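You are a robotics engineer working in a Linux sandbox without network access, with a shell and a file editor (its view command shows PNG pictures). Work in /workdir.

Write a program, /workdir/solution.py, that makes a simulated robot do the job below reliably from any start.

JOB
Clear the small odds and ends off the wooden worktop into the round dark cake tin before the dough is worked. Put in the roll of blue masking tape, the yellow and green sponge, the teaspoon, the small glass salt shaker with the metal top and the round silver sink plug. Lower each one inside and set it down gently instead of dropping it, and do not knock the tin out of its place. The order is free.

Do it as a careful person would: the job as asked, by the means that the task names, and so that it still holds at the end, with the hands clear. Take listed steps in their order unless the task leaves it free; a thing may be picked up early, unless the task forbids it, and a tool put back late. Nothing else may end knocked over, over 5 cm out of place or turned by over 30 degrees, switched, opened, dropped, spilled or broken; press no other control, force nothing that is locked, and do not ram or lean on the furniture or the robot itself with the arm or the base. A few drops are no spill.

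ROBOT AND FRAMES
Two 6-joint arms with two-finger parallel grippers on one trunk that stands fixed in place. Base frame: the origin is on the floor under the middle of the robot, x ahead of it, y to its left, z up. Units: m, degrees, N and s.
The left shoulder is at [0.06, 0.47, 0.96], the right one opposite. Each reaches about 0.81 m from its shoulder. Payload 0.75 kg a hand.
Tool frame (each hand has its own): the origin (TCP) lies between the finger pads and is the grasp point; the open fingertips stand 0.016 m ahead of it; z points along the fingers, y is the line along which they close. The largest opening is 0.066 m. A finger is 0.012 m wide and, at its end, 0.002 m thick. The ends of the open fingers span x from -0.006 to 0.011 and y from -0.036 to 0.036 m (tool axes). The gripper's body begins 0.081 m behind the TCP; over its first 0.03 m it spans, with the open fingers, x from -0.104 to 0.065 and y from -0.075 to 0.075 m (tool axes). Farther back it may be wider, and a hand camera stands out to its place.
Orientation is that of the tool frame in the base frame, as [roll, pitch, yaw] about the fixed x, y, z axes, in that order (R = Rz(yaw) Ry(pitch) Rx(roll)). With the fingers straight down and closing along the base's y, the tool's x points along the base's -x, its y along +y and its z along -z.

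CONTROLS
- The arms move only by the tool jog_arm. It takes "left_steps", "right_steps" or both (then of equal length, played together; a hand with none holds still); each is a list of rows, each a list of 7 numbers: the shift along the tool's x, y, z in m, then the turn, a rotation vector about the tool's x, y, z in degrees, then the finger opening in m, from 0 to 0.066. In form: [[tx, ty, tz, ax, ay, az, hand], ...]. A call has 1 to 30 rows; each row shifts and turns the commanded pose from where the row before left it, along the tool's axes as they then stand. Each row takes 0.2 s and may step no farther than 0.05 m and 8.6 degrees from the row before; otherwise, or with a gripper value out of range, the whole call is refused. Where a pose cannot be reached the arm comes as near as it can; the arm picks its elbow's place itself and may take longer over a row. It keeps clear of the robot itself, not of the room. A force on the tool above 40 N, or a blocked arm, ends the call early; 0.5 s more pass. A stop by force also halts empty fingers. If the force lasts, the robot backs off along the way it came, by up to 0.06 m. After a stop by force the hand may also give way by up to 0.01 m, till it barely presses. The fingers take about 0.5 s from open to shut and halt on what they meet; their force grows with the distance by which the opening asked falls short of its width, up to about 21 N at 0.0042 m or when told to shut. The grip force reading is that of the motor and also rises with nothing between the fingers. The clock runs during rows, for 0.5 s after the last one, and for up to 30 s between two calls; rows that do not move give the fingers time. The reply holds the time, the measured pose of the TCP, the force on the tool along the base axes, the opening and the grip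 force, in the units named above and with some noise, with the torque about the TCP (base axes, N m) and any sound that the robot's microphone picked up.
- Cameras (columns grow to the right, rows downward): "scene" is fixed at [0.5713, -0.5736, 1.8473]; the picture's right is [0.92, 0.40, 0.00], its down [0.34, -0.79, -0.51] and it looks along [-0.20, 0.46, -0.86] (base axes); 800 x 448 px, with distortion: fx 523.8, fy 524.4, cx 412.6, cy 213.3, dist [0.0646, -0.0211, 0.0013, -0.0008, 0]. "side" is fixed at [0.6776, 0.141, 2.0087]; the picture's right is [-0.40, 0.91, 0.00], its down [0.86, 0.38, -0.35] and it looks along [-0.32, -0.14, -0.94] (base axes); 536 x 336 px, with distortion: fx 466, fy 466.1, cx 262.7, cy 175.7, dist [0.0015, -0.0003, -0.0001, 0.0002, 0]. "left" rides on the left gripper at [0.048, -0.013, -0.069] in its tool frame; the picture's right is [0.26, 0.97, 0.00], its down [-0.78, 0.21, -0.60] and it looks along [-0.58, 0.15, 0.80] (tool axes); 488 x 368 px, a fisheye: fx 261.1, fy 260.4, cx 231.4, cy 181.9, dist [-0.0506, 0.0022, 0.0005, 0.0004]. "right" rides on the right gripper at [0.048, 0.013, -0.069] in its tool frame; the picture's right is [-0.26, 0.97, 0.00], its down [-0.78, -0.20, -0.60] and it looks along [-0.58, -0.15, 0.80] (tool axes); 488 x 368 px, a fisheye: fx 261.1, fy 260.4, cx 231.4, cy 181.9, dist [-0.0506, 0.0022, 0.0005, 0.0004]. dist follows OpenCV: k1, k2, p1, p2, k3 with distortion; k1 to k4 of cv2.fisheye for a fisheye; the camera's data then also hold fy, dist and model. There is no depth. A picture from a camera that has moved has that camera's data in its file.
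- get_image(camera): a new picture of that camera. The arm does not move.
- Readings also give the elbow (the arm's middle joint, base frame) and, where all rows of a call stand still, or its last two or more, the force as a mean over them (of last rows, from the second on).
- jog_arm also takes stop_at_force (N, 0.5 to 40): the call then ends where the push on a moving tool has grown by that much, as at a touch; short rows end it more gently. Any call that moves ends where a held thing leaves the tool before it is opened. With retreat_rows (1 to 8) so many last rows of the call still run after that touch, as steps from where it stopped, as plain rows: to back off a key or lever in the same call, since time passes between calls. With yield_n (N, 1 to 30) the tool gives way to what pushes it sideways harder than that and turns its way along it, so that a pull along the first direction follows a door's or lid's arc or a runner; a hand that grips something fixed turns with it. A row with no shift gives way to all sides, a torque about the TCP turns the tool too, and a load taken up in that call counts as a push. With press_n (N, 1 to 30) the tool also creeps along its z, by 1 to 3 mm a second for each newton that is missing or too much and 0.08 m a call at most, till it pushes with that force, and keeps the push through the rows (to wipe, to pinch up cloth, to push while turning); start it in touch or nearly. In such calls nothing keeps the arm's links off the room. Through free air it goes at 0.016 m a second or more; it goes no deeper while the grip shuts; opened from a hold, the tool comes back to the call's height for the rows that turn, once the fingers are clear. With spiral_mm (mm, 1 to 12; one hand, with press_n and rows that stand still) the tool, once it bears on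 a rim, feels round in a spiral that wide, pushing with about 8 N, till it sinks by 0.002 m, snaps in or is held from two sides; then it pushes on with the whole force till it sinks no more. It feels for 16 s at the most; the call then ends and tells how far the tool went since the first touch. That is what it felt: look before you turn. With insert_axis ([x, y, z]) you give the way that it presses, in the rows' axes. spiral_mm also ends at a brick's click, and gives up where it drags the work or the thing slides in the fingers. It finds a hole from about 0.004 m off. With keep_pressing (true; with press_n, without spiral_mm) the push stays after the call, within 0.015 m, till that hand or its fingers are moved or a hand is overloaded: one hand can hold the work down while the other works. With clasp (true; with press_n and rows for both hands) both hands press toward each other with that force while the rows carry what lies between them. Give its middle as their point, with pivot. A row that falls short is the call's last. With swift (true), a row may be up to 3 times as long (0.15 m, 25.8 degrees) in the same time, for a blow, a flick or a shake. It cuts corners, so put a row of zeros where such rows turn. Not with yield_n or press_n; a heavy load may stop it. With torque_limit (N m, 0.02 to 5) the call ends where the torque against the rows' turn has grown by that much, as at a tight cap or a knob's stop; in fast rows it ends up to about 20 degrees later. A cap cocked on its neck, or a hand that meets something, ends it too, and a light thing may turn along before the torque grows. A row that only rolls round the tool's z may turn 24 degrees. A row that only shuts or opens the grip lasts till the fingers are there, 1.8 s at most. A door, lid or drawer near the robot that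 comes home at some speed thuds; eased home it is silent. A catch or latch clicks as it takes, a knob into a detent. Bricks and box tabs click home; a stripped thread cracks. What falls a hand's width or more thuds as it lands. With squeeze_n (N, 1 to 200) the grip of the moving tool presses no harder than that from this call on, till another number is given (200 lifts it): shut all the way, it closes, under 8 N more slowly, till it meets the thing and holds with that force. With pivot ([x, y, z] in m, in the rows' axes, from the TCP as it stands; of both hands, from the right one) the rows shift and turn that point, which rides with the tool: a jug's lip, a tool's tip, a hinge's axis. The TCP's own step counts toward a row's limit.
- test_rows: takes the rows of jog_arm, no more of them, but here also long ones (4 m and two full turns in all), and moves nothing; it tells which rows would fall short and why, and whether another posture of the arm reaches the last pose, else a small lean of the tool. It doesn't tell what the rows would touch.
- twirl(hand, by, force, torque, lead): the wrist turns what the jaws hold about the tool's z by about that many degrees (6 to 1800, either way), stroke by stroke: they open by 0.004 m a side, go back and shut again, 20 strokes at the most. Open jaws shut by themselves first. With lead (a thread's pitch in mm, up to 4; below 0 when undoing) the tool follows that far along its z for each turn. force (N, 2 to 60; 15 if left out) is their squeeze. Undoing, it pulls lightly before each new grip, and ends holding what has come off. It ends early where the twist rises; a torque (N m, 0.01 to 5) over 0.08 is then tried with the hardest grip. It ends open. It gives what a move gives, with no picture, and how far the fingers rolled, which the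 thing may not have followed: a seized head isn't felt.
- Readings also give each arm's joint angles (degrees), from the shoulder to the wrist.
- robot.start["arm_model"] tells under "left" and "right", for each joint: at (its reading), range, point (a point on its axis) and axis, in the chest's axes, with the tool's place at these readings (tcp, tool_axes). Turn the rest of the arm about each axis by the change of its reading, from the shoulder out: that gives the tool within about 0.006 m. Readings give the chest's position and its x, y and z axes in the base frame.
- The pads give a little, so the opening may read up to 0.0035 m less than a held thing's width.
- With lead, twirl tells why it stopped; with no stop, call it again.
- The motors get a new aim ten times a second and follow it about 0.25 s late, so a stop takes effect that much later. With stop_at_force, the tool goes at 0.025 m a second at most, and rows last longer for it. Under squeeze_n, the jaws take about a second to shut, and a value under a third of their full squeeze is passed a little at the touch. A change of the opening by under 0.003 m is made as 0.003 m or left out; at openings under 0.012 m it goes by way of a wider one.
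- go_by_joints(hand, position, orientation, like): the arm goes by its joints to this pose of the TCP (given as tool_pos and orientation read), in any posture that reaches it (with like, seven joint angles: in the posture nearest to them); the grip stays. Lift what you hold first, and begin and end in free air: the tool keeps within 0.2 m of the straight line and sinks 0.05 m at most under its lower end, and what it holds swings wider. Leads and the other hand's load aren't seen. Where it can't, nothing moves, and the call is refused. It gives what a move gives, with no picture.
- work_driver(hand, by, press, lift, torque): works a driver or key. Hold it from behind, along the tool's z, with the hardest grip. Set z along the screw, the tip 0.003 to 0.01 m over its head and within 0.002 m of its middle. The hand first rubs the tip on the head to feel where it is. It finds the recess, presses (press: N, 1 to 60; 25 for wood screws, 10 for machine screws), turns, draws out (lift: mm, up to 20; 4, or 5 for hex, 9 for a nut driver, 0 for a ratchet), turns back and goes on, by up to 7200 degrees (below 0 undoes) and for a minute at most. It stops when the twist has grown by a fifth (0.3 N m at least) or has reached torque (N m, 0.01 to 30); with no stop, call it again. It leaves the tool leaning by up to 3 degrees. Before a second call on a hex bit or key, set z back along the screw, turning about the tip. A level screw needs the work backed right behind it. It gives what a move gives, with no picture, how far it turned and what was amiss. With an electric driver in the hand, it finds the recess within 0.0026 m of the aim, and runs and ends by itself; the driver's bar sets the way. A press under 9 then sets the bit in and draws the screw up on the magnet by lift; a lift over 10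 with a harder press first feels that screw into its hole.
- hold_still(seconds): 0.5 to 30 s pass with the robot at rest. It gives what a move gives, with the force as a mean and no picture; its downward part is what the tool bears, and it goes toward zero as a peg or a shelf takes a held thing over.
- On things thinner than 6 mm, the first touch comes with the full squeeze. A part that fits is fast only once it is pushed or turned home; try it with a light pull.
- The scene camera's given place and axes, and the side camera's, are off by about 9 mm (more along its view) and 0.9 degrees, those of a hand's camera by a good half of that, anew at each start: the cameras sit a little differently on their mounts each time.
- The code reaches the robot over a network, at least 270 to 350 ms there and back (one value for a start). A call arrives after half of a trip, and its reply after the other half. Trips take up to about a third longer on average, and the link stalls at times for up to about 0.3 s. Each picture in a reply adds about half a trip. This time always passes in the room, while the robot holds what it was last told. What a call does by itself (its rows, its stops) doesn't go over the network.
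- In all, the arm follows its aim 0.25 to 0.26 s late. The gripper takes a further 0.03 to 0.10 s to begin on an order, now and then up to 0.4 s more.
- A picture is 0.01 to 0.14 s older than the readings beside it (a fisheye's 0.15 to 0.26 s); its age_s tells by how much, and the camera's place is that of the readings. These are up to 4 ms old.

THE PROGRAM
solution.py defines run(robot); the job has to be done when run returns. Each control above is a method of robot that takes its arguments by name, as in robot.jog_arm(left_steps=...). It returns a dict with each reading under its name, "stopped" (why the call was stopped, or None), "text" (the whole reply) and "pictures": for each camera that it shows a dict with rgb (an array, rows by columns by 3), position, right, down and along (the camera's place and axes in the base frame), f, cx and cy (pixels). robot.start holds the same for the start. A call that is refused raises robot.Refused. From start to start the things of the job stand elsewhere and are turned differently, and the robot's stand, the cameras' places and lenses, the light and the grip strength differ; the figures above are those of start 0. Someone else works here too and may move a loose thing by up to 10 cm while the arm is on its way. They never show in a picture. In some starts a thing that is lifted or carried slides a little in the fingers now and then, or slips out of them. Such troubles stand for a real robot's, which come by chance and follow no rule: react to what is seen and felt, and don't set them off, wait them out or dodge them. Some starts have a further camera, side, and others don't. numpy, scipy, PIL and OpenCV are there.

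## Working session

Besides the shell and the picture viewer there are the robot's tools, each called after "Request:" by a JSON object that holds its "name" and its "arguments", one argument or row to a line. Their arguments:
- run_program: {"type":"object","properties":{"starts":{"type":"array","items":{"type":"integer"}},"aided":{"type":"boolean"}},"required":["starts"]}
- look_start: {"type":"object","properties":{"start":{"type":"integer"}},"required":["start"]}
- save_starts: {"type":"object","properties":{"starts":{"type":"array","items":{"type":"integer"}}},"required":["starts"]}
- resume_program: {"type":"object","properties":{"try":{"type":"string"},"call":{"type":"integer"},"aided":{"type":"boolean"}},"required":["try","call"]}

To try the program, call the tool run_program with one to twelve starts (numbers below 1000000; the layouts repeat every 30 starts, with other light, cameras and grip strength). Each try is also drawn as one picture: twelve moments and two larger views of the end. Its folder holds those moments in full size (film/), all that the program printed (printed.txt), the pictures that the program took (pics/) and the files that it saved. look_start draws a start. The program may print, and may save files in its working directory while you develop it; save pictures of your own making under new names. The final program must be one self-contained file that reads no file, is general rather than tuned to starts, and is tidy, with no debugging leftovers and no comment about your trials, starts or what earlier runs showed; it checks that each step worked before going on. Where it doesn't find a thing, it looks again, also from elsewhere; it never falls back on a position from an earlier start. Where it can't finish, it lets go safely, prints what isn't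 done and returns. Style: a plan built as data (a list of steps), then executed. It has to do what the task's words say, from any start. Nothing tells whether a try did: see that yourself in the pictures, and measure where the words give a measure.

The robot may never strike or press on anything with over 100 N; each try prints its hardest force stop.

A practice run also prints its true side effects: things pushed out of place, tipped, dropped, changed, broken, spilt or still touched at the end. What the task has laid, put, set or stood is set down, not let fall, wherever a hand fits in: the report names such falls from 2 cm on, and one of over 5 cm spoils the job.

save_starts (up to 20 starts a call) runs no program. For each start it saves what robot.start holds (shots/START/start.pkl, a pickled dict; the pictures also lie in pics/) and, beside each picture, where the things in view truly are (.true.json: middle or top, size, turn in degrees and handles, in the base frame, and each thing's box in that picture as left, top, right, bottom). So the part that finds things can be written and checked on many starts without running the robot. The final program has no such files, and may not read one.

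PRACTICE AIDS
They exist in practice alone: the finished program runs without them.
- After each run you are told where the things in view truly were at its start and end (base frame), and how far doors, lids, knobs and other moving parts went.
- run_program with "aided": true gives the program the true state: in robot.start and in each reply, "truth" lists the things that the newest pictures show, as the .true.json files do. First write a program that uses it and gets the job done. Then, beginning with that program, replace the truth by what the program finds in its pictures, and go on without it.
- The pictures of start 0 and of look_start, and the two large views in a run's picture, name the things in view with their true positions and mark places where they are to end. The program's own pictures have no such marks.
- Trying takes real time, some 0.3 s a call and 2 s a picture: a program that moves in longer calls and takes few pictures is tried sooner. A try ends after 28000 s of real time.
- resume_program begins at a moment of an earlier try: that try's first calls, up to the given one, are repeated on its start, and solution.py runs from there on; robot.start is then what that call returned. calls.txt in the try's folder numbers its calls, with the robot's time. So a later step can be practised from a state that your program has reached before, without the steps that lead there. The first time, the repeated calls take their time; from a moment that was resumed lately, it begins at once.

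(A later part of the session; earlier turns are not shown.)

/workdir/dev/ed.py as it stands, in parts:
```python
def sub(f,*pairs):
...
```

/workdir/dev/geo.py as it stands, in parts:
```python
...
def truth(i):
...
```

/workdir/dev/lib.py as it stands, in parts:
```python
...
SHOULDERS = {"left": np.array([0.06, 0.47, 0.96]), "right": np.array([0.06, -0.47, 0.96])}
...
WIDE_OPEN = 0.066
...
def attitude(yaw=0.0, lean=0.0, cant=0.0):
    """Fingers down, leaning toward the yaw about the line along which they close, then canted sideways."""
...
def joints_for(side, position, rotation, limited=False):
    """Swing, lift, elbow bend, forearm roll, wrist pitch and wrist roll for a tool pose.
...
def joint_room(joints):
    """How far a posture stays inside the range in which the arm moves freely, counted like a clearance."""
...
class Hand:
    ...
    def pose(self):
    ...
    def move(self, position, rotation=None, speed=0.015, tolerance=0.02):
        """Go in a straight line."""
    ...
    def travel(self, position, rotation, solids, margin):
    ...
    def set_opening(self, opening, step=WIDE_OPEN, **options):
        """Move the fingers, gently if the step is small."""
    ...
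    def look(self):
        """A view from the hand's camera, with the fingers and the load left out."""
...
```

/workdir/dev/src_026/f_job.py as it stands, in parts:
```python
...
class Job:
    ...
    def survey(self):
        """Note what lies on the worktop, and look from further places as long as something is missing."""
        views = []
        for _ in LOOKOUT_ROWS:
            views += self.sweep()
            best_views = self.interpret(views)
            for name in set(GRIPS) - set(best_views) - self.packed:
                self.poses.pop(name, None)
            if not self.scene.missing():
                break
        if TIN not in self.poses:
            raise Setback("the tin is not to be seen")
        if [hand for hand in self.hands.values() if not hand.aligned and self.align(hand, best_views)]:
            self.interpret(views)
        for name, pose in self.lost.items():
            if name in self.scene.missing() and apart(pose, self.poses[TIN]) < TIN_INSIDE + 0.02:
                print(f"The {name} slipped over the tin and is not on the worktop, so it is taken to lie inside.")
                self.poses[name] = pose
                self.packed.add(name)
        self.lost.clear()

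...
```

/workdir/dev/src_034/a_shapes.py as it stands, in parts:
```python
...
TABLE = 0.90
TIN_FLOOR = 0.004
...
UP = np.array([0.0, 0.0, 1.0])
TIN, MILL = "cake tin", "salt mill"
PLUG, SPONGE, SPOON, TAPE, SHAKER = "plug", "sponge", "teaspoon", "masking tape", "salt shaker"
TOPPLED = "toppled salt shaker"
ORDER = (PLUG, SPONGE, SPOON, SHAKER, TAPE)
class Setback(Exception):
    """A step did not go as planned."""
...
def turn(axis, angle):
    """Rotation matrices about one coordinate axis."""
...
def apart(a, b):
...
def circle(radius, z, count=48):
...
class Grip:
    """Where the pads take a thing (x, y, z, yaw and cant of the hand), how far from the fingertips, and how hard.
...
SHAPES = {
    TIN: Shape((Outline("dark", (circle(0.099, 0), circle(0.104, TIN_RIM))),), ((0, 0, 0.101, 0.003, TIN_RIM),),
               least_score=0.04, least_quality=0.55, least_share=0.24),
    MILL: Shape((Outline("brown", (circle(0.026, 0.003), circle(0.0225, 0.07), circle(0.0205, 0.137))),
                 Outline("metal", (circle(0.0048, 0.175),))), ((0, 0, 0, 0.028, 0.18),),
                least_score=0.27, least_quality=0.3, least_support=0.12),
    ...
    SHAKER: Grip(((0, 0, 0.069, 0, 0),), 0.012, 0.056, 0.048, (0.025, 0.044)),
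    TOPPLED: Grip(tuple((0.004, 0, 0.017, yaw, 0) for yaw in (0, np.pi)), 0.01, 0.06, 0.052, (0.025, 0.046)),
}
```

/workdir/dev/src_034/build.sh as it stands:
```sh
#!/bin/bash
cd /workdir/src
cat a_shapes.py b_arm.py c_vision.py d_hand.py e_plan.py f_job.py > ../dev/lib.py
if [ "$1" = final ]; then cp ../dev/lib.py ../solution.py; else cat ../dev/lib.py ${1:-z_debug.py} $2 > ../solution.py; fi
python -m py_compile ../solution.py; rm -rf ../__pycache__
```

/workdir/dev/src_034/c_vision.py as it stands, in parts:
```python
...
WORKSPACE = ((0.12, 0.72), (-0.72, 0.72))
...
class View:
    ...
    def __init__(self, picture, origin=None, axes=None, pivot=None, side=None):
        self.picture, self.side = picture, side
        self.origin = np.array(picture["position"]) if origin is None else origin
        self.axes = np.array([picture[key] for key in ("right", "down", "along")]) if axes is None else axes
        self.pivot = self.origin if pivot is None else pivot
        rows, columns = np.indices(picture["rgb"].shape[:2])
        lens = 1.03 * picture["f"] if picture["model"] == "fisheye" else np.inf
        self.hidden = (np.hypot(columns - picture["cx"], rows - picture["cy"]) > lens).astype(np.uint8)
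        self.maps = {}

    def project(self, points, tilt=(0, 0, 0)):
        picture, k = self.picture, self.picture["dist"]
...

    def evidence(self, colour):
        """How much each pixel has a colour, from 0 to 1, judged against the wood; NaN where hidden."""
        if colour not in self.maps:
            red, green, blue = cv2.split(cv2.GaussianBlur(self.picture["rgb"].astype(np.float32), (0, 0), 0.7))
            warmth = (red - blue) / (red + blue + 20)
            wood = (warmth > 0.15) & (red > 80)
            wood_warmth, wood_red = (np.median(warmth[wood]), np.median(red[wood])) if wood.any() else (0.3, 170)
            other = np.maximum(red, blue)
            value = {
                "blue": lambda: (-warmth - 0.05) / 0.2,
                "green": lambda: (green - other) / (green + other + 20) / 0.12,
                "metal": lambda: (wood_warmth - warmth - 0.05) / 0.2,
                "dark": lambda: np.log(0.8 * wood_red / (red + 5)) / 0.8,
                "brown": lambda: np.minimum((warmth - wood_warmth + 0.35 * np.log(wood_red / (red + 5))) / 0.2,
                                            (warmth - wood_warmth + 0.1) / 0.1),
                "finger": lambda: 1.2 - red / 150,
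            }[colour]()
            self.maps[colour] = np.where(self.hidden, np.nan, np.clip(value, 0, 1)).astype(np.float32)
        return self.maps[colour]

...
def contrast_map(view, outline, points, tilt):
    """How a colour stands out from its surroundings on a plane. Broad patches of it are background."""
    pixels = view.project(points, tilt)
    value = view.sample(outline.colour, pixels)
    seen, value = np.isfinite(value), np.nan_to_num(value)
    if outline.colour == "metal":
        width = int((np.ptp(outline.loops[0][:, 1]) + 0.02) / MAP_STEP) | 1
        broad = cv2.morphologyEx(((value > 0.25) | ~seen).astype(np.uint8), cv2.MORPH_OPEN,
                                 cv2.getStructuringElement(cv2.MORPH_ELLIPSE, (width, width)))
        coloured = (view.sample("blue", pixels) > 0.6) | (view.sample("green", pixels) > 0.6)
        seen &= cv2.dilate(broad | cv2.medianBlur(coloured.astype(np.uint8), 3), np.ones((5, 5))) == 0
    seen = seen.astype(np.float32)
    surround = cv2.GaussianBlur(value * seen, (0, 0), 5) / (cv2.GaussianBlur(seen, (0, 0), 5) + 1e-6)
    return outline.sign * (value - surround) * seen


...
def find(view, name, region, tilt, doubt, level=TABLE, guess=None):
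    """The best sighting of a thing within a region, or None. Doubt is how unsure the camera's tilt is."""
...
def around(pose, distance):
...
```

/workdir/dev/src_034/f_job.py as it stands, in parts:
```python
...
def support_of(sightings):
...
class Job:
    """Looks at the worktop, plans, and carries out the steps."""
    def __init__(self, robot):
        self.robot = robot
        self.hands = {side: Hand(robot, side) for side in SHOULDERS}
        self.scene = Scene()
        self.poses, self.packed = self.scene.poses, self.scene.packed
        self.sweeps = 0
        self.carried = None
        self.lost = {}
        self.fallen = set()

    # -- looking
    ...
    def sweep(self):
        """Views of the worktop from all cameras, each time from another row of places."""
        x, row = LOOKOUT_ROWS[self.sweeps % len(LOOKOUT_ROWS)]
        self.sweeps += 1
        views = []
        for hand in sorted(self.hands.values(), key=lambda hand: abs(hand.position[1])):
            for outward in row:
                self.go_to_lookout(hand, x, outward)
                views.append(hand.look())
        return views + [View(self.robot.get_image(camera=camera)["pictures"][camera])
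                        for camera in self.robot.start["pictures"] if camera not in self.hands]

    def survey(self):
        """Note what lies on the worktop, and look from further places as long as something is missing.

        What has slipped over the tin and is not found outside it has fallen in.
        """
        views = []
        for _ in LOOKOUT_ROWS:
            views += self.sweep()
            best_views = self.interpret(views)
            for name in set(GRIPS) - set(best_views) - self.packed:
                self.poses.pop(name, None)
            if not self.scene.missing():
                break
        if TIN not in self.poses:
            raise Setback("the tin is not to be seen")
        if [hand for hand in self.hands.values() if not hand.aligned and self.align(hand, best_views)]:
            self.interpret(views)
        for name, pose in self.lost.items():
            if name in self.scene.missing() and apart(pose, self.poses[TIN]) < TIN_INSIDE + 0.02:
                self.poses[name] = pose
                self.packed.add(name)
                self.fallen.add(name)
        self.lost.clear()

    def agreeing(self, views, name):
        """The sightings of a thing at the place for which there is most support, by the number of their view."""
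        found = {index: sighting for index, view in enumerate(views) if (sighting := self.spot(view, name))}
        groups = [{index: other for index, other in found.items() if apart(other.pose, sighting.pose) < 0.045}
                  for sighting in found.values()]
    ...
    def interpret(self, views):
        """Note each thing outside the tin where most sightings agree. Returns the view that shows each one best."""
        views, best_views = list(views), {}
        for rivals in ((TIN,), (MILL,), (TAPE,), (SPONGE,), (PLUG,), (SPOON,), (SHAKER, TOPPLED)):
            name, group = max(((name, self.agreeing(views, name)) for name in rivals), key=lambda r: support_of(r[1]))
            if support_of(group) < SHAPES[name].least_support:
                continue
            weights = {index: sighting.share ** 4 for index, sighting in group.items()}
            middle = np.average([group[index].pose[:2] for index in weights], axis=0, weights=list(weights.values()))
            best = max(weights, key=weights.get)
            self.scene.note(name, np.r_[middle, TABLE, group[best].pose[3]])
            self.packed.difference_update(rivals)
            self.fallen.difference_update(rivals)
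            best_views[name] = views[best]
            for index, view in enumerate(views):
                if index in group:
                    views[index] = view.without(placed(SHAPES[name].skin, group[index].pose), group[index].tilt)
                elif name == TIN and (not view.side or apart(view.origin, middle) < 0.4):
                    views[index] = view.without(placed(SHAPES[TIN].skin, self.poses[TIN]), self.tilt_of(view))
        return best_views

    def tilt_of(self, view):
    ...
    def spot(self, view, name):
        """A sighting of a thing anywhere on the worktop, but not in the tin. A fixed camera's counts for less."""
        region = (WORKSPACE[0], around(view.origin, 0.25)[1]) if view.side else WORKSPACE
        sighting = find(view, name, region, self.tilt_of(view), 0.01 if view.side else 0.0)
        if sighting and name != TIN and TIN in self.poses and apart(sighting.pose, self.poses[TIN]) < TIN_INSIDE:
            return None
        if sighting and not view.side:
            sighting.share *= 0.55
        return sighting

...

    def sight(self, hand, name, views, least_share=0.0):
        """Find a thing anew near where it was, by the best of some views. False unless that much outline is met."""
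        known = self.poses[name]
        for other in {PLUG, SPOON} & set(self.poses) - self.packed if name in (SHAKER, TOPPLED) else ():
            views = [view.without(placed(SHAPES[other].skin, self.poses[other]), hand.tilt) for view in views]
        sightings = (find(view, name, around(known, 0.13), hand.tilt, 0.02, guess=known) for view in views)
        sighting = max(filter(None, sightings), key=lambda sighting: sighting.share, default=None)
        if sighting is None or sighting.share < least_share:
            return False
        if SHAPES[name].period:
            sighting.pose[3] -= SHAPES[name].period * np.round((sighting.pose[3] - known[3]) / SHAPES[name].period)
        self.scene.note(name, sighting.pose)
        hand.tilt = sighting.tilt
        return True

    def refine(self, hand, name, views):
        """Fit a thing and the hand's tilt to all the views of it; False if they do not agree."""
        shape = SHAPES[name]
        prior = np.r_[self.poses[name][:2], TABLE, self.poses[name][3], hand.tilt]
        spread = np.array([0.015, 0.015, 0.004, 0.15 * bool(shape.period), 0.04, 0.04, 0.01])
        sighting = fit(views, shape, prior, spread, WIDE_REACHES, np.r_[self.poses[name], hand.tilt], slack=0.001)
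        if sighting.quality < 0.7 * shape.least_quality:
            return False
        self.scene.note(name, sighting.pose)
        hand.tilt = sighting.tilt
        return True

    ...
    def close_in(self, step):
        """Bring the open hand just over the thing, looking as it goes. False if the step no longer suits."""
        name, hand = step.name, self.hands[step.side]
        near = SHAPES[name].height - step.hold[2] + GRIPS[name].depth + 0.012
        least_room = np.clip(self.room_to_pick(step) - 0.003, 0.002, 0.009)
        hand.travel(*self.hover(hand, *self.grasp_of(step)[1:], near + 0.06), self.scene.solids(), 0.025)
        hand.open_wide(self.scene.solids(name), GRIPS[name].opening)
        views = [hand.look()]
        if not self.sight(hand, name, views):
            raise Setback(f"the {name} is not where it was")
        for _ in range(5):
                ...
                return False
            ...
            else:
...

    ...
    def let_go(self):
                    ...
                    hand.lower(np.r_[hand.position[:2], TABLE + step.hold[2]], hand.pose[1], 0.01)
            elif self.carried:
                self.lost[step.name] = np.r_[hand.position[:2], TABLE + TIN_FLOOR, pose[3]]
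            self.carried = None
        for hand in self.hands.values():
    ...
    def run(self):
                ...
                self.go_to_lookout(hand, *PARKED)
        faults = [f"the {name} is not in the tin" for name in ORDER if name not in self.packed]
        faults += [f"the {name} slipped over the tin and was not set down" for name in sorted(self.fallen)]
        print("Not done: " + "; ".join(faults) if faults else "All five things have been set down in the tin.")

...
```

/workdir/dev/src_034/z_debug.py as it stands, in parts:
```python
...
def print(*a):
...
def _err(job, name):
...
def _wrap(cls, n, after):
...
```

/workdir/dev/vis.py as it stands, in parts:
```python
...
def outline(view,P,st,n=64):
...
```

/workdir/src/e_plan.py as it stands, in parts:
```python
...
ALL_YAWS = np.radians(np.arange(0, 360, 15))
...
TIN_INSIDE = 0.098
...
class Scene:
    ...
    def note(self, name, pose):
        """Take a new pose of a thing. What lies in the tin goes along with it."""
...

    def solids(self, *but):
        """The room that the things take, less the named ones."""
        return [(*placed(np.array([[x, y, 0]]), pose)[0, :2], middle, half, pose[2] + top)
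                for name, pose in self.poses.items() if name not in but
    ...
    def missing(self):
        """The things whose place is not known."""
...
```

```bash
cd /workdir; cat src/b_arm.py src/d_hand.py; cat src/z_debug.py src/x3.py; cat dev/logs.py dev/ed.py
```

```text
# ---------------------------------------------------------------- arm and gripper

SHOULDERS = {"left": np.array([0.06, 0.47, 0.96]), "right": np.array([0.06, -0.47, 0.96])}
UPPER_ARM, FOREARM, WRIST = 0.3059, 0.3, 0.1997
LEAST_BEND, STRETCHED_BEND, MOST_PITCH = np.radians([31, 50, 122])
WIDE_OPEN = 0.066
EMPTY_WIDTH = 0.002
FINGERTIP = np.array([0.003, 0, 0.016])

HAND_BODY = np.vstack([
    patch((-0.022, -0.075, -0.078), (0.026, -0.075, -0.078), (-0.022, 0.075, -0.078)),
    patch((-0.022, -0.075, -0.11), (0.026, -0.075, -0.11), (-0.022, 0.075, -0.11), 0.03),
    patch((-0.04, -0.04, -0.085), (0.04, -0.04, -0.085), (-0.04, 0.04, -0.085), 0.02),
    patch((0.04, -0.028, -0.07), (0.065, -0.028, -0.081), (0.04, 0.028, -0.07)),
    patch((-0.04, -0.025, -0.1), (-0.095, -0.025, -0.092), (-0.04, 0.025, -0.1)),
    patch((-0.105, -0.025, -0.1), (-0.115, -0.025, -0.14), (-0.105, 0.025, -0.1), 0.02),
    *(circle(0.045, z, 10) for z in (-0.12, -0.16, -0.2, -0.24))])


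def finger_points(opening):
    return FINGERTIP + np.array([[x * (0.005 + 0.25 * back), side * (opening / 2 + y * (0.002 + 0.33 * back)), -back]
                                 for side in (-1, 1) for back in np.linspace(0, 0.08, 9)
                                 for x, y in ((-1, 0), (1, 0), (-1, 1), (0, 1), (1, 1))])


def hand_points(opening):
    return np.vstack([finger_points(opening), HAND_BODY])


def attitude(yaw=0.0, lean=0.0, cant=0.0):
    """Fingers down, leaning toward the yaw about the line along which they close, then canted sideways."""
    return turn(2, yaw) @ turn(0, cant) @ turn(1, np.pi - lean)


def joints_for(side, position, rotation, limited=False):
    """Swing, lift, elbow bend, forearm roll, wrist pitch and wrist roll for a tool pose.

    If limited, the elbow and the wrist stay off their ends, and the pose is met as nearly as that allows.
    """
    wrist = position - WRIST * rotation[..., 2] - SHOULDERS[side]
    distance = np.linalg.norm(wrist, axis=-1)
    swing = np.arctan2(wrist[..., 1], wrist[..., 0])
    cosine = (distance ** 2 - UPPER_ARM ** 2 - FOREARM ** 2) / (2 * UPPER_ARM * FOREARM)
    bend = np.maximum(np.arccos(np.clip(cosine, -1, 1)), LEAST_BEND if limited else 0)
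    lift = np.arcsin(wrist[..., 2] / distance) + np.arctan2(FOREARM * np.sin(bend), UPPER_ARM + FOREARM * np.cos(bend))
    rest = turn(1, lift - bend) @ turn(2, -swing) @ rotation @ turn(1, -np.pi / 2)
    pitch = np.minimum(np.arccos(np.clip(rest[..., 0, 0], -1, 1)), MOST_PITCH if limited else np.pi)
    return np.stack([swing, lift, bend, np.arctan2(rest[..., 1, 0], -rest[..., 2, 0]),
                     pitch, np.arctan2(rest[..., 0, 1], rest[..., 0, 2])], -1)


def tool_at(side, joints):
    swing, lift, bend, roll, pitch, twist = np.moveaxis(joints, -1, 0)
    upper = turn(2, swing) @ turn(1, -lift)
    fore = upper @ turn(1, bend)
    tool = fore @ turn(0, roll) @ turn(1, pitch) @ turn(0, twist) @ turn(1, np.pi / 2)
    return SHOULDERS[side] + UPPER_ARM * upper[..., 0] + FOREARM * fore[..., 0] + WRIST * tool[..., 2], tool


def joint_room(joints):
    """How far a posture stays inside the range in which the arm moves freely, counted like a clearance."""
    _, _, bend, roll, pitch, twist = np.moveaxis(np.degrees(joints), -1, 0)
    wrist = np.min([125 - np.abs(roll), pitch - 10, 123 - pitch, 172 - np.abs(twist)], axis=0)
    return np.minimum(0.0014 * (bend - 27), 0.0025 * wrist)


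def joint_play(joints):
    """How far each joint sags from its command, and how far friction lets it trail."""
    level = np.cos(joints[1] - joints[2])
    load = 0.55 * np.cos(joints[1]) + 0.45 * level
    return np.radians([[0, 1.8 * load, -0.45 * level, 0, 0, 0], [0.17, 0.3 + 1.15 * load, 0.42, 0.15, 0.22, 0.18]])


# ---------------------------------------------------------------- moving a hand

def paced(side, path, speed):
    """Resample a joint path into rows that start and end softly; speed is in metres a row."""
    positions, _ = tool_at(side, path)
    cost = np.maximum(np.linalg.norm(np.diff(positions, axis=0), axis=1) / speed,
                      np.abs(np.diff(path, axis=0)).max(1) / 0.13)
    run = np.r_[0, np.cumsum(cost + 1e-9)]
    count = int(1.3 * run[-1]) + 1
    share = np.arange(1, count + 1) / count
    share -= 0.6 * np.sin(2 * np.pi * share) / (2 * np.pi)
    return np.stack([np.interp(share * run[-1], run, joint) for joint in path.T], -1)


def straight(side, start, end):
    """The joint path of a straight line between two tool poses."""
    share = np.linspace(0, 1, 16)[:, None]
    swing = Rotation.from_matrix(start[1].T @ end[1]).as_rotvec()
    return joints_for(side, start[0] + share * (end[0] - start[0]), start[1] @ spin(share * swing), limited=True)


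class Hand:
    """One arm with its gripper and camera. Poses asked of it are true ones: its known tilt is taken out."""

    def __init__(self, robot, side):
        self.robot, self.side = robot, side
        self.read(robot.start)
        self.aim = self.joints + joint_play(self.joints)[0]
        self.opening = WIDE_OPEN
        self.tilt = np.zeros(3)
        self.aligned = False
        self.load = None
        self.least_width = 0.0
        self.brightest = None
        self.mount = None
        self.calibrations = 0

    def read(self, reply):
        self.position = np.array(reply[f"{self.side}_tool_pos"])
        self.rotation = Rotation.from_euler("xyz", reply[f"{self.side}_orientation"], degrees=True).as_matrix()
        self.joints = joints_for(self.side, self.position, self.rotation)
        self.width = reply[f"{self.side}_gripper_width"]
        self.stopped = reply["stopped"] or ""

    @property
    def pose(self):
        return self.position, spin(self.tilt) @ self.rotation

    def send(self, rows, **options):
        for first in range(0, len(rows), 30):
            steps = np.array(rows[first:first + 30], float).tolist()
            try:
                self.read(self.robot.jog_arm(**{f"{self.side}_steps": steps}, **options))
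            except self.robot.Refused as refusal:
                raise Setback(f"a move of the {self.side} hand was refused ({refusal})") from refusal
            if self.stopped:
                break

    def follow(self, path, **options):
        """Lead the joints through a path, commanding ahead by their sag and friction."""
        rows, joints, aim = [], self.joints, self.aim
        position, rotation = tool_at(self.side, aim)
        for goal in path:
            sag, friction = joint_play(goal)
            lead = np.clip(aim - joints - sag + friction * (goal - joints) / np.radians(0.03), -friction, friction)
            joints, aim = goal, goal + sag + lead
            next_position, next_rotation = tool_at(self.side, aim)
            shift = rotation.T @ (next_position - position)
            swing = Rotation.from_matrix(rotation.T @ next_rotation).as_rotvec()
            count = int(max(np.linalg.norm(shift) / 0.049, np.linalg.norm(swing) / 0.148)) + 1
            rows += [[*spin(-swing * i / count) @ shift / count, *np.degrees(swing / count), self.opening]
                     for i in range(count)]
            position, rotation = next_position, next_rotation
        self.send(rows + [[0] * 6 + [self.opening]], **options)
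        self.aim = self.joints if self.stopped else aim + self.joints - joints

    def go(self, route, tolerance):
        """Follow the joint path that route() gives from where the hand stands.

        It goes on after a stop if the load has only slid, or if the arm is so straight that friction reads as a force.
        """
        for _ in range(3):
            path = route()
            self.follow(path)
            if "left the tool" not in self.stopped and not (self.stopped and self.joints[2] < STRETCHED_BEND):
                break
            self.set_opening(self.opening)
            self.check_load()
        self.check_load()
        short = np.linalg.norm(tool_at(self.side, path[-1])[0] - self.position)
        if self.stopped or short > tolerance:
            raise Setback(f"the {self.side} hand ended {short * 1000:.0f} mm short ({self.stopped or 'held up'})")

    def check_load(self):
        if self.load is not None and self.width < self.least_width:
            self.load = None
            raise Setback(f"the load has left the {self.side} hand")

    def move(self, position, rotation=None, speed=0.015, tolerance=0.02):
        """Go in a straight line."""
        end = position, self.rotation if rotation is None else spin(-self.tilt) @ rotation
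        self.go(lambda: paced(self.side, straight(self.side, (self.position, self.rotation), end), speed), tolerance)

    def room(self, positions, rotations, solids):
        """Clearance of the hand and its load from the things and the worktop at true poses."""
        cloud = hand_points(max(self.opening, self.width))
        if self.load is not None:
            cloud = np.vstack([cloud, *self.load])
        points = positions[..., None, :] + cloud @ np.swapaxes(rotations, -1, -2)
        return np.minimum(clearance(points, solids), points[..., 2].min(-1) - TABLE)

    def route(self, position, rotation, solids, margin):
        """The lowest way to a pose that keeps a margin: straight up, across by the joints, straight down."""
        start, end = (self.position, self.rotation), (position, spin(-self.tilt) @ rotation)
        for height in np.arange(min(start[0][2], position[2]), 1.25, 0.01):
            tops = [(np.r_[at[:2], max(at[2], height)], turned) for at, turned in (start, end)]
            across = np.linspace(*(joints_for(self.side, *top, limited=True) for top in tops), 40)
            positions, rotations = tool_at(self.side, across)
            if self.room(positions, spin(self.tilt) @ rotations, solids).min() >= margin:
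                legs = (straight(self.side, start, tops[0]), across, straight(self.side, tops[1], end))
                return np.vstack([paced(self.side, leg, 0.035 if self.load is None else 0.025) for leg in legs])
        raise Setback(f"no clear way for the {self.side} hand")

    def travel(self, position, rotation, solids, margin):
        self.go(lambda: self.route(position, rotation, solids, margin), 0.03)

    def lower(self, position, rotation, deepest):
        """Sink to a pose, and on by up to deepest, until the hand stays behind its command. True if it did.

        The joints' friction swamps the force reading, so a touch is told by the height alone.
        """
        stalls = 0
        while (above := self.position[2] - position[2]) > 0.0015 - deepest:
            drop = np.clip(above - 0.008, 0.004, 0.03)
            self.move(position + (above - drop) * UP, rotation, speed=0.006, tolerance=0.04)
            behind = self.position[2] - position[2] - above + drop
            stalls = stalls + 1 if behind > min(0.6 * drop, 0.008) else 0
            if stalls >= (1 if above < 0.004 else 2):
                return True
        return False

    def set_opening(self, opening, step=WIDE_OPEN, **options):
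        """Move the fingers, gently if the step is small."""
        self.opening = opening
        for _ in range(4):
            widths = np.linspace(self.width, opening, int(abs(opening - self.width) / step) + 2)[1:]
            self.send([[0] * 6 + [width] for width in np.clip([*widths, opening], 0, WIDE_OPEN)], **options)
            if self.width > opening - 0.004:
                break

    def open_wide(self, solids, narrowest, *onward):
        """Open the fingers as far as the things beside them allow, here and at the positions to come."""
        for opening in np.linspace(WIDE_OPEN, narrowest, 5):
            fingers = finger_points(opening) @ self.pose[1].T
            if clearance(np.vstack([at + fingers for at in (self.position, *onward)]), solids) > 0.012:
                break
        if opening != self.opening:
            self.set_opening(opening)

    def is_empty(self):
        """Shut the fingers to feel between them."""
        self.set_opening(0)
        return self.width < EMPTY_WIDTH

    def withdraw(self):
        """Loosen the fingers, rise clear, and open wide."""
        self.load = None
        if self.opening < WIDE_OPEN or self.position[2] < TABLE + 0.1:
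            self.set_opening(min(self.width + 0.012, WIDE_OPEN), 0.004)
            self.move(self.position + 0.08 * UP, tolerance=0.1)
            self.set_opening(WIDE_OPEN)

    def look(self):
        """A view from the hand's camera, with the fingers and the load left out."""
        picture = self.robot.get_image(camera=self.side)["pictures"][self.side]
        if self.mount is None or (self.width > WIDE_OPEN - 0.001 and self.calibrations < 4):
            self.brightest = picture["rgb"] if self.brightest is None else np.maximum(self.brightest, picture["rgb"])
            nominal = View(picture)
            mount = self.rotation.T @ (nominal.origin - self.position), nominal.axes @ self.rotation
            *self.mount, quality = calibrate({**picture, "rgb": self.brightest}, *mount)
            self.calibrations += quality > 0.5
        origin, axes = self.position + self.rotation @ self.mount[0], self.mount[1] @ self.rotation.T
        view = View(picture, origin, axes, self.position, self.side)
        for body in [*np.split(finger_points(self.width), 2), *([] if self.load is None else self.load)]:
            view = view.without(self.position + body @ self.rotation.T)
        return view




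import pickle as _pk, time as _tm, traceback as _tb
_LOG = []
_OUT = open("full.txt", "w"); _print = print
def print(*a):
    line = " ".join(map(str, a)); _OUT.write(line + "\n"); _OUT.flush()
    if not line.startswith("  ") and not line.endswith("into the tin"): _print(line)
class _Spy:
    def __init__(s, r): s.r = r; s.start = r.start; s.Refused = r.Refused; s.truth = {}; s.t = 0; s.see(r.start)
    def see(s, rep):
        for t in rep.get("truth") or []:
            if t["name"] == TIN and TIN in s.truth and apart(t["centre"], s.truth[TIN]["centre"]) > 0.0015: print("   TIN MOVED", ((np.array(t["centre"]) - s.truth[TIN]["centre"]) * 1e3).round())
            s.truth[t["name"]] = t
        s.t = rep.get("time", s.t)
    def jog_arm(s, **k):
        rep = s.r.jog_arm(**k); s.see(rep); h = "left" if "left_steps" in k else "right"
        o = {a: b for a, b in k.items() if not a.endswith("steps")}
        _LOG.append(("jog", k, {a: b for a, b in rep.items() if a != "pictures"}))
        extra = [l for l in rep["text"].split("\n") if any(w in l for w in ("sound", "heard", "short", "reach"))]
        if _VERBOSE or rep["stopped"] or extra:
            _OUT.write(f"      [{s.t:.0f}s {h[0]} {len(k[h + '_steps'])}r {o or ''} {rep[h + '_tool_pos']} w{rep[h + '_gripper_width'] * 1e3:.1f} g{rep[h + '_gripper_force']} F{rep[h + '_ft_force']} {rep['stopped'] or ''} {extra or ''}]\n")
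        if rep["stopped"] or extra: _print("   !!", f"{s.t:.0f}s", (rep["stopped"] or "")[:90], str(extra)[:90])
        return rep
    def get_image(s, **k):
        rep = s.r.get_image(**k); s.see(rep)
        if k["camera"] not in SHOULDERS: _LOG.append(("fixed", rep["pictures"][k["camera"]], dict(s.truth)))
        return rep
    def __getattr__(s, n): return getattr(s.r, n)
_VERBOSE = True
def _err(job, name):
    t = job.robot.truth.get(SHAKER if name == TOPPLED else name)
    if t is None or name not in job.poses: return "-"
    p = job.poses[name].copy()
    if name == SPOON: p[:2] -= 0.012 * np.array([np.cos(p[3]), np.sin(p[3])])
    return f"{name[-6:]} {((p[:2] - t['centre'][:2]) * 1e3).round().astype(int)} z{(p[2] - TABLE) * 1e3:.1f}"
def _wrap(cls, n, after):
    f = getattr(cls, n)
    def g(self, *a, **k):
        r = f(self, *a, **k); after(self, r, *a); return r
    setattr(cls, n, g)
_wrap(Job, "interpret", lambda j, r, v: print("   survey", " | ".join(_err(j, n) for n in SHAPES), {n[-4:]: p.round(3).tolist() for n, p in j.poses.items()} if not j.robot.truth else ""))
_wrap(Job, "measure", lambda j, r, h, n: print("   measure", _err(j, n), f"q{_Q[0]:.2f}", "true", (j.robot.truth.get(n) or {}).get("centre")))
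_wrap(Hand, "lower", lambda h, r, p, *a: print(f"  lowered {(h.position[2] - p[2]) * 1e3:+.1f} {r} xy {((h.position - p)[:2] * 1e3).round()}"))
def _after(j, r, s):
    h = j.hands[s.side]; h.look(); print("   placed", " | ".join(_err(j, n) + f" t{(j.robot.truth.get(n) or {}).get('tilt')}" for n in (TIN, *[n for n in ORDER if n in j.packed])))
_wrap(Job, "put_in_tin", _after)
_wrap(Job, "sight", lambda j, r, h, n, *a: print("   sight", r, _err(j, n), np.degrees(h.tilt).round(1), f"q{_Q[0]:.2f}"))
_wrap(Job, "refine", lambda j, r, h, n, v: print("   refine", r, _err(j, n), np.degrees(h.tilt).round(1), f"q{_Q[0]:.2f}"))
_wrap(Job, "check_neighbours", lambda j, r, v, h, n: print("   nb", " | ".join(_err(j, o) for o in (TIN, MILL, SHAKER) if o in j.poses and apart(j.poses[o], j.poses[n]) < 0.25)))
_exec = Job.execute
def _execute(j, s):
    print(f"   step lean {np.degrees(s.lean):.0f} hold {np.round(s.hold, 3).tolist()} room {j.room_to_pick(s) * 1e3:.0f}/{grasp_room(s.side, s.name, s.goal[None], s.hold, s.lean, tall(j.scene.solids(s.name)), False)[0][0] * 1e3:.0f} from {s.source.round(3).tolist()} to {s.goal.round(3).tolist()}"); _exec(j, s)
Job.execute = _execute
def _keep(h, v): _LOG.append(("look", h.side, v.picture, v.origin, v.axes, v.pivot, h.rotation, h.width, h.load, h.tilt, dict(h.robot.truth), {n: p.copy() for n, p in _JOB[0].poses.items()}, set(_JOB[0].packed)))
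_wrap(Hand, "look", _keep)
def _held(h, v):
    c = _JOB[0].carried
    if h.load is not None and c and c[0].name in h.robot.truth:
        t = h.robot.truth[c[0].name]; p, r = h.pose; p0, r0 = grasp_pose(c[0].name, c[1], c[0].hold, c[0].lean)
        mid = placed(np.array([[-0.012 * (c[0].name == SPOON), 0, SHAPES[c[0].name].height / 2]]), c[1])[0]
        print("   held off", ((t["centre"] - p - r @ r0.T @ (mid - p0)) * 1e3).round(), "tilt", t.get("tilt"), "w", round(h.width * 1e3, 1))
_wrap(Hand, "look", _held)
_Q, _JOB, _fit, _find = [0], [None], fit, find
def fit(*a, **k):
    r = _fit(*a, **k); _Q[0] = r.quality; return r
def find(*a, **k):
    r = _find(*a, **k); _Q[0] = (r.share if a[1] == TIN else r.quality) if r else 0; return r
def run(robot):
    t0 = _tm.process_time(); _JOB[0] = Job(_Spy(robot))
    try: _JOB[0].run()
    except Exception: print(_tb.format_exc())
    finally:
        print("cpu", round(_tm.process_time() - t0), "robot", _JOB[0].robot.t); _pk.dump(_LOG, open("log.pkl", "wb"))

_init = Job.__init__
def _preset(j, r):
    _init(j, r)
    j.poses.update({PLUG: np.array([0.53, -0.024, 0.904, 0]), TIN: np.array([0.491, 0.017, 0.9, 0])})
    j.packed |= {PLUG}
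Job.__init__ = _preset
import sys,pickle,glob,time
sys.path.insert(0,'/workdir/dev')
from lib import *
import lib
def looks(run):
    out=[]
    for e in pickle.load(open(f'/workdir/runs/{run}/log.pkl','rb')):
        if e[0]=='look':
            _,side,pic,origin,axes,pivot,rot,width,load,tilt,truth,poses,packed=e[:13]
            v=View(pic,origin,axes,pivot,side)
            for body in [*np.split(finger_points(width),2),*([] if load is None else load if load.ndim==3 else [load])]: v=v.without(pivot+body@rot.T)
            v.side,v.rot,v.width,v.load,v.tilt,v.truth,v.poses,v.packed=side,rot,width,load,tilt,truth,poses,packed
            out.append(v)
    return out
def tpose(v,name):
    t=v.truth[name];c=np.array(t['centre'])
    if name==SPONGE:
        k=np.array(t['corners']);d=k[1]-k[0];d2=k[2]-k[1];d=d if np.hypot(*d[:2])>np.hypot(*d2[:2]) else d2;yaw=np.arctan2(d[1],d[0])
    else: yaw=np.radians(t['yaw'])
    p=np.r_[c[:2],TABLE,yaw]
    if name==SPOON: p[:2]+=.012*np.array([np.cos(yaw),np.sin(yaw)])
    return p
def draw(v,items=(),img=None,s=1):
    im=(v.picture['rgb'] if img is None else img).copy()
    im=cv2.resize(im,None,fx=s,fy=s,interpolation=cv2.INTER_CUBIC)
    c,_=cv2.findContours(cv2.resize(v.hidden,None,fx=s,fy=s,interpolation=cv2.INTER_NEAREST),cv2.RETR_LIST,cv2.CHAIN_APPROX_NONE);cv2.drawContours(im,c,-1,(255,0,255),1)
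    for outlines,state,col in items:
        for o in outlines:
            p,_=trace(v,o,state)
            for x,y in (pixels_of(v,p,state)+.5)*s-.5: cv2.circle(im,(int(round(x)),int(round(y))),1,col,-1)
    return im
def sheet(ims,name,cols=3):
    ims=[np.dstack([i]*3) if i.ndim==2 else i for i in ims]
    while len(ims)%cols: ims.append(np.zeros_like(ims[0]))
    cv2.imwrite(f'/workdir/v/{name}.png',np.vstack([np.hstack(ims[i:i+cols]) for i in range(0,len(ims),cols)])[...,::-1])
def sub(f,*pairs):
    f='/workdir/src/'+f
    s=open(f).read()
    for a,b in pairs:
        assert s.count(a)==1,(f,a,s.count(a))
        s=s.replace(a,b)
    open(f,'w').write(s)
def cut(f,a,b,new):
    f='/workdir/src/'+f
    s=open(f).read();i=s.index(a);j=s.index(b,i) if b else len(s)
    open(f,'w').write(s[:i]+new+s[j:])
```

```bash
cd /workdir/src && cat > /tmp/e1.py <<'EOF'
from ed import *
sub('a_shapes.py',
('''    TOPPLED: Grip(tuple((0.004, 0, 0.017, yaw, 0) for yaw in (0, np.pi)), 0.01, 0.06, 0.052, (0.025, 0.046)),
''','''    TOPPLED: Grip(tuple((0.004, -0.015 * cant * np.cos(yaw), 0.017 + 0.018 * abs(cant), yaw, cant)
                        for yaw in (0, np.pi) for cant in (0, -0.33, 0.33)), 0.01, 0.06, 0.052, (0.025, 0.046)),
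'''))
sub('c_vision.py',
('''        self.maps = {}

    def project''','''        self.dark_ground = False
        self.maps = {}

    def project'''),
('''    def evidence(self, colour):''','''    def into_tin(self):
        """The same view, for things that lie against the tin's dark floor."""
        view = copy.copy(self)
        view.dark_ground, view.maps = True, {}
        return view

    def evidence(self, colour):'''),
('''                "finger": lambda: 1.2 - red / 150,
            }[colour]()''','''                "finger": lambda: 1.2 - red / 150,
                "pale": lambda: (np.minimum(red, blue) / wood_red - 0.6) / 0.3,
            }["pale" if colour == "metal" and self.dark_ground else colour]()'''),
('''    if outline.colour == "metal":
        width''','''    if outline.colour == "metal" and not view.dark_ground:
        width'''))
sub('e_plan.py',
('''    def solids(self, *but):
        """The room that the things take, less the named ones."""
        return''','''    def in_tin(self, name):
        return name != TIN and apart(self.poses[name], self.poses[TIN]) < TIN_INSIDE - 0.01

    def ground(self, name):
        """The height at which a thing lies."""
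        return self.poses[name][2] if self.in_tin(name) else TABLE

    def solids(self, *but):
        """The room that the things take, less the named ones and the low ones in the tin, which fingers may brush."""
        but = {*but, *self.packed & {PLUG, SPONGE, SPOON}}
        return'''))
sub('f_job.py',
('''        self.lost = {}
        self.fallen = set()
''','''        self.fallen = set()
'''),
('''        """Note what lies on the worktop, and look from further places as long as something is missing.

        What has slipped over the tin and is not found outside it has fallen in.
        """
''','''        """Note what lies on the worktop, and look from further places as long as something is missing."""
'''),
('''            if not self.scene.missing():
                break
''','''            for name in self.fallen & self.scene.missing():
                self.search_tin(name)
            if not self.scene.missing():
                break
'''),
('''        for name, pose in self.lost.items():
            if name in self.scene.missing() and apart(pose, self.poses[TIN]) < TIN_INSIDE + 0.02:
                self.poses[name] = pose
                self.packed.add(name)
                self.fallen.add(name)
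        self.lost.clear()

    def agreeing(self, views, name):
        """The sightings of a thing at the place for which there is most support, by the number of their view."""
        found = {index: sighting for index, view in enumerate(views) if (sighting := self.spot(view, name))}
''','''
    def search_tin(self, name):
        """Look down into the tin for a thing that has slipped over it."""
        places = self.poses[TIN][:3] + circle(0.035, 0.21, 3) @ turn(2, self.sweeps)
        side, rotation = max(((side, rotation) for side in SHOULDERS for rotation in attitude(ALL_YAWS, -0.35)),
                             key=lambda way: joint_room(joints_for(way[0], places, way[1])).min())
        hand, views = self.hands[side], []
        for place in places:
            hand.travel(place, rotation, self.scene.solids(), 0.02)
            views.append(hand.look().into_tin())
        self.sight(hand, TIN, views)
        rivals = (SHAKER, TOPPLED) if name == SHAKER else (name,)
        name, group = max(((name, self.agreeing(views, name)) for name in rivals), key=lambda r: support_of(r[1]))
        if support_of(group) > SHAPES[name].least_support:
            self.scene.note(name, max(group.values(), key=lambda sighting: sighting.share).pose)

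    def agreeing(self, views, name):
        """The sightings of a thing at the place for which there is most support, by the number of their view."""
        found = {index: sighting for index, view in enumerate(views) if (sighting := self.spot(view, name))}
'''),
('''            self.fallen.difference_update(rivals)
''',''),
('''        region = (WORKSPACE[0]''','''        if view.dark_ground:
            levels = self.poses[TIN][2] + TIN_FLOOR + np.array([0, 0.015, 0.03])
            sightings = (find(view, name, around(self.poses[TIN], 0.08), self.tilt_of(view), 0.0, level) for level in levels)
            return max(filter(None, sightings), key=lambda sighting: sighting.share, default=None)
        region = (WORKSPACE[0]'''),
('''hand.tilt, 0.02, guess=known) for view in views)''','''hand.tilt, 0.02, level, known) for view in views)'''),
('''        known = self.poses[name]
''','''        known, level = self.poses[name], self.scene.ground(name)
'''),
('''np.r_[self.poses[name][:2], TABLE, self.poses[name][3], hand.tilt]''','''np.r_[self.poses[name][:2], self.scene.ground(name), self.poses[name][3], hand.tilt]'''),
('''        views = [hand.look()]
        if not self.sight(hand, name, views):''','''        views = [self.look_at(hand, name)]
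        if not self.sight(hand, name, views):'''),
('''            views.append(hand.look())
            if not self.refine(hand, name, views):''','''            views.append(self.look_at(hand, name))
            if not self.refine(hand, name, views):'''),
('''    def sight(self, hand''','''    def look_at(self, hand, name):
        return hand.look().into_tin() if self.scene.in_tin(name) else hand.look()

    def sight(self, hand'''),
('''            elif self.carried:
                self.lost[step.name] = np.r_[hand.position[:2], TABLE + TIN_FLOOR, pose[3]]
''','''            elif self.carried and apart(hand.position, self.poses[TIN]) < TIN_INSIDE + 0.05:
                self.fallen.add(SHAKER if step.name == TOPPLED else step.name)
'''),
('''        faults = [f"the {name} is not in the tin" for name in ORDER if name not in self.packed]
        faults += [f"the {name} slipped over the tin and was not set down" for name in sorted(self.fallen)]
''','''        faults = [f"the {name} has not been set down in the tin" for name in ORDER if name not in self.packed]
'''))
EOF
PYTHONPATH=../dev python /tmp/e1.py
cat > x4.py <<'EOF'

# test shim: lets each listed thing fall once over the tin
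_DROP = [PLUG, SPONGE, SPOON, SHAKER, TAPE]
_set_down = Job.set_down
def _dropping(j, hand, name, position, rotation, *a, **k):
    if name in _DROP and apart(position, j.poses[TIN]) < 0.1:
        _DROP.remove(name)
        rng = np.random.default_rng(int(abs(hand.position[0]) * 1e6))
        back = np.r_[(j.carried[1] - hand.position.tolist().__add__([0]))[:2], 0]; back /= np.linalg.norm(back)
        shift = np.r_[(j.poses[TIN][:2] - position[:2]) * rng.uniform(0, 1), 0] + back * rng.uniform(0, 0.02)
        hand.move(hand.position + shift + 0.018 * UP, tolerance=0.05)
        hand.load = None
        hand.set_opening(min(hand.width + 0.016, WIDE_OPEN))
        hand.set_opening(hand.opening)
        raise Setback(f"TEST drop of the {name}")
    return _set_down(j, hand, name, position, rotation, *a, **k)
Job.set_down = _dropping
def _st(j, r, n):
    t = j.robot.truth.get(n) or {}
    print("search_tin", n, "->", [_err(j, m) for m in ((SHAKER, TOPPLED) if n == SHAKER else (n,))], "true", t.get("centre"), "tilt", t.get("tilt"))
_wrap(Job, "search_tin", _st)
MOST_TRIES = 3
EOF
./build.sh z_debug.py x4.py
```

```text
(no output)
```

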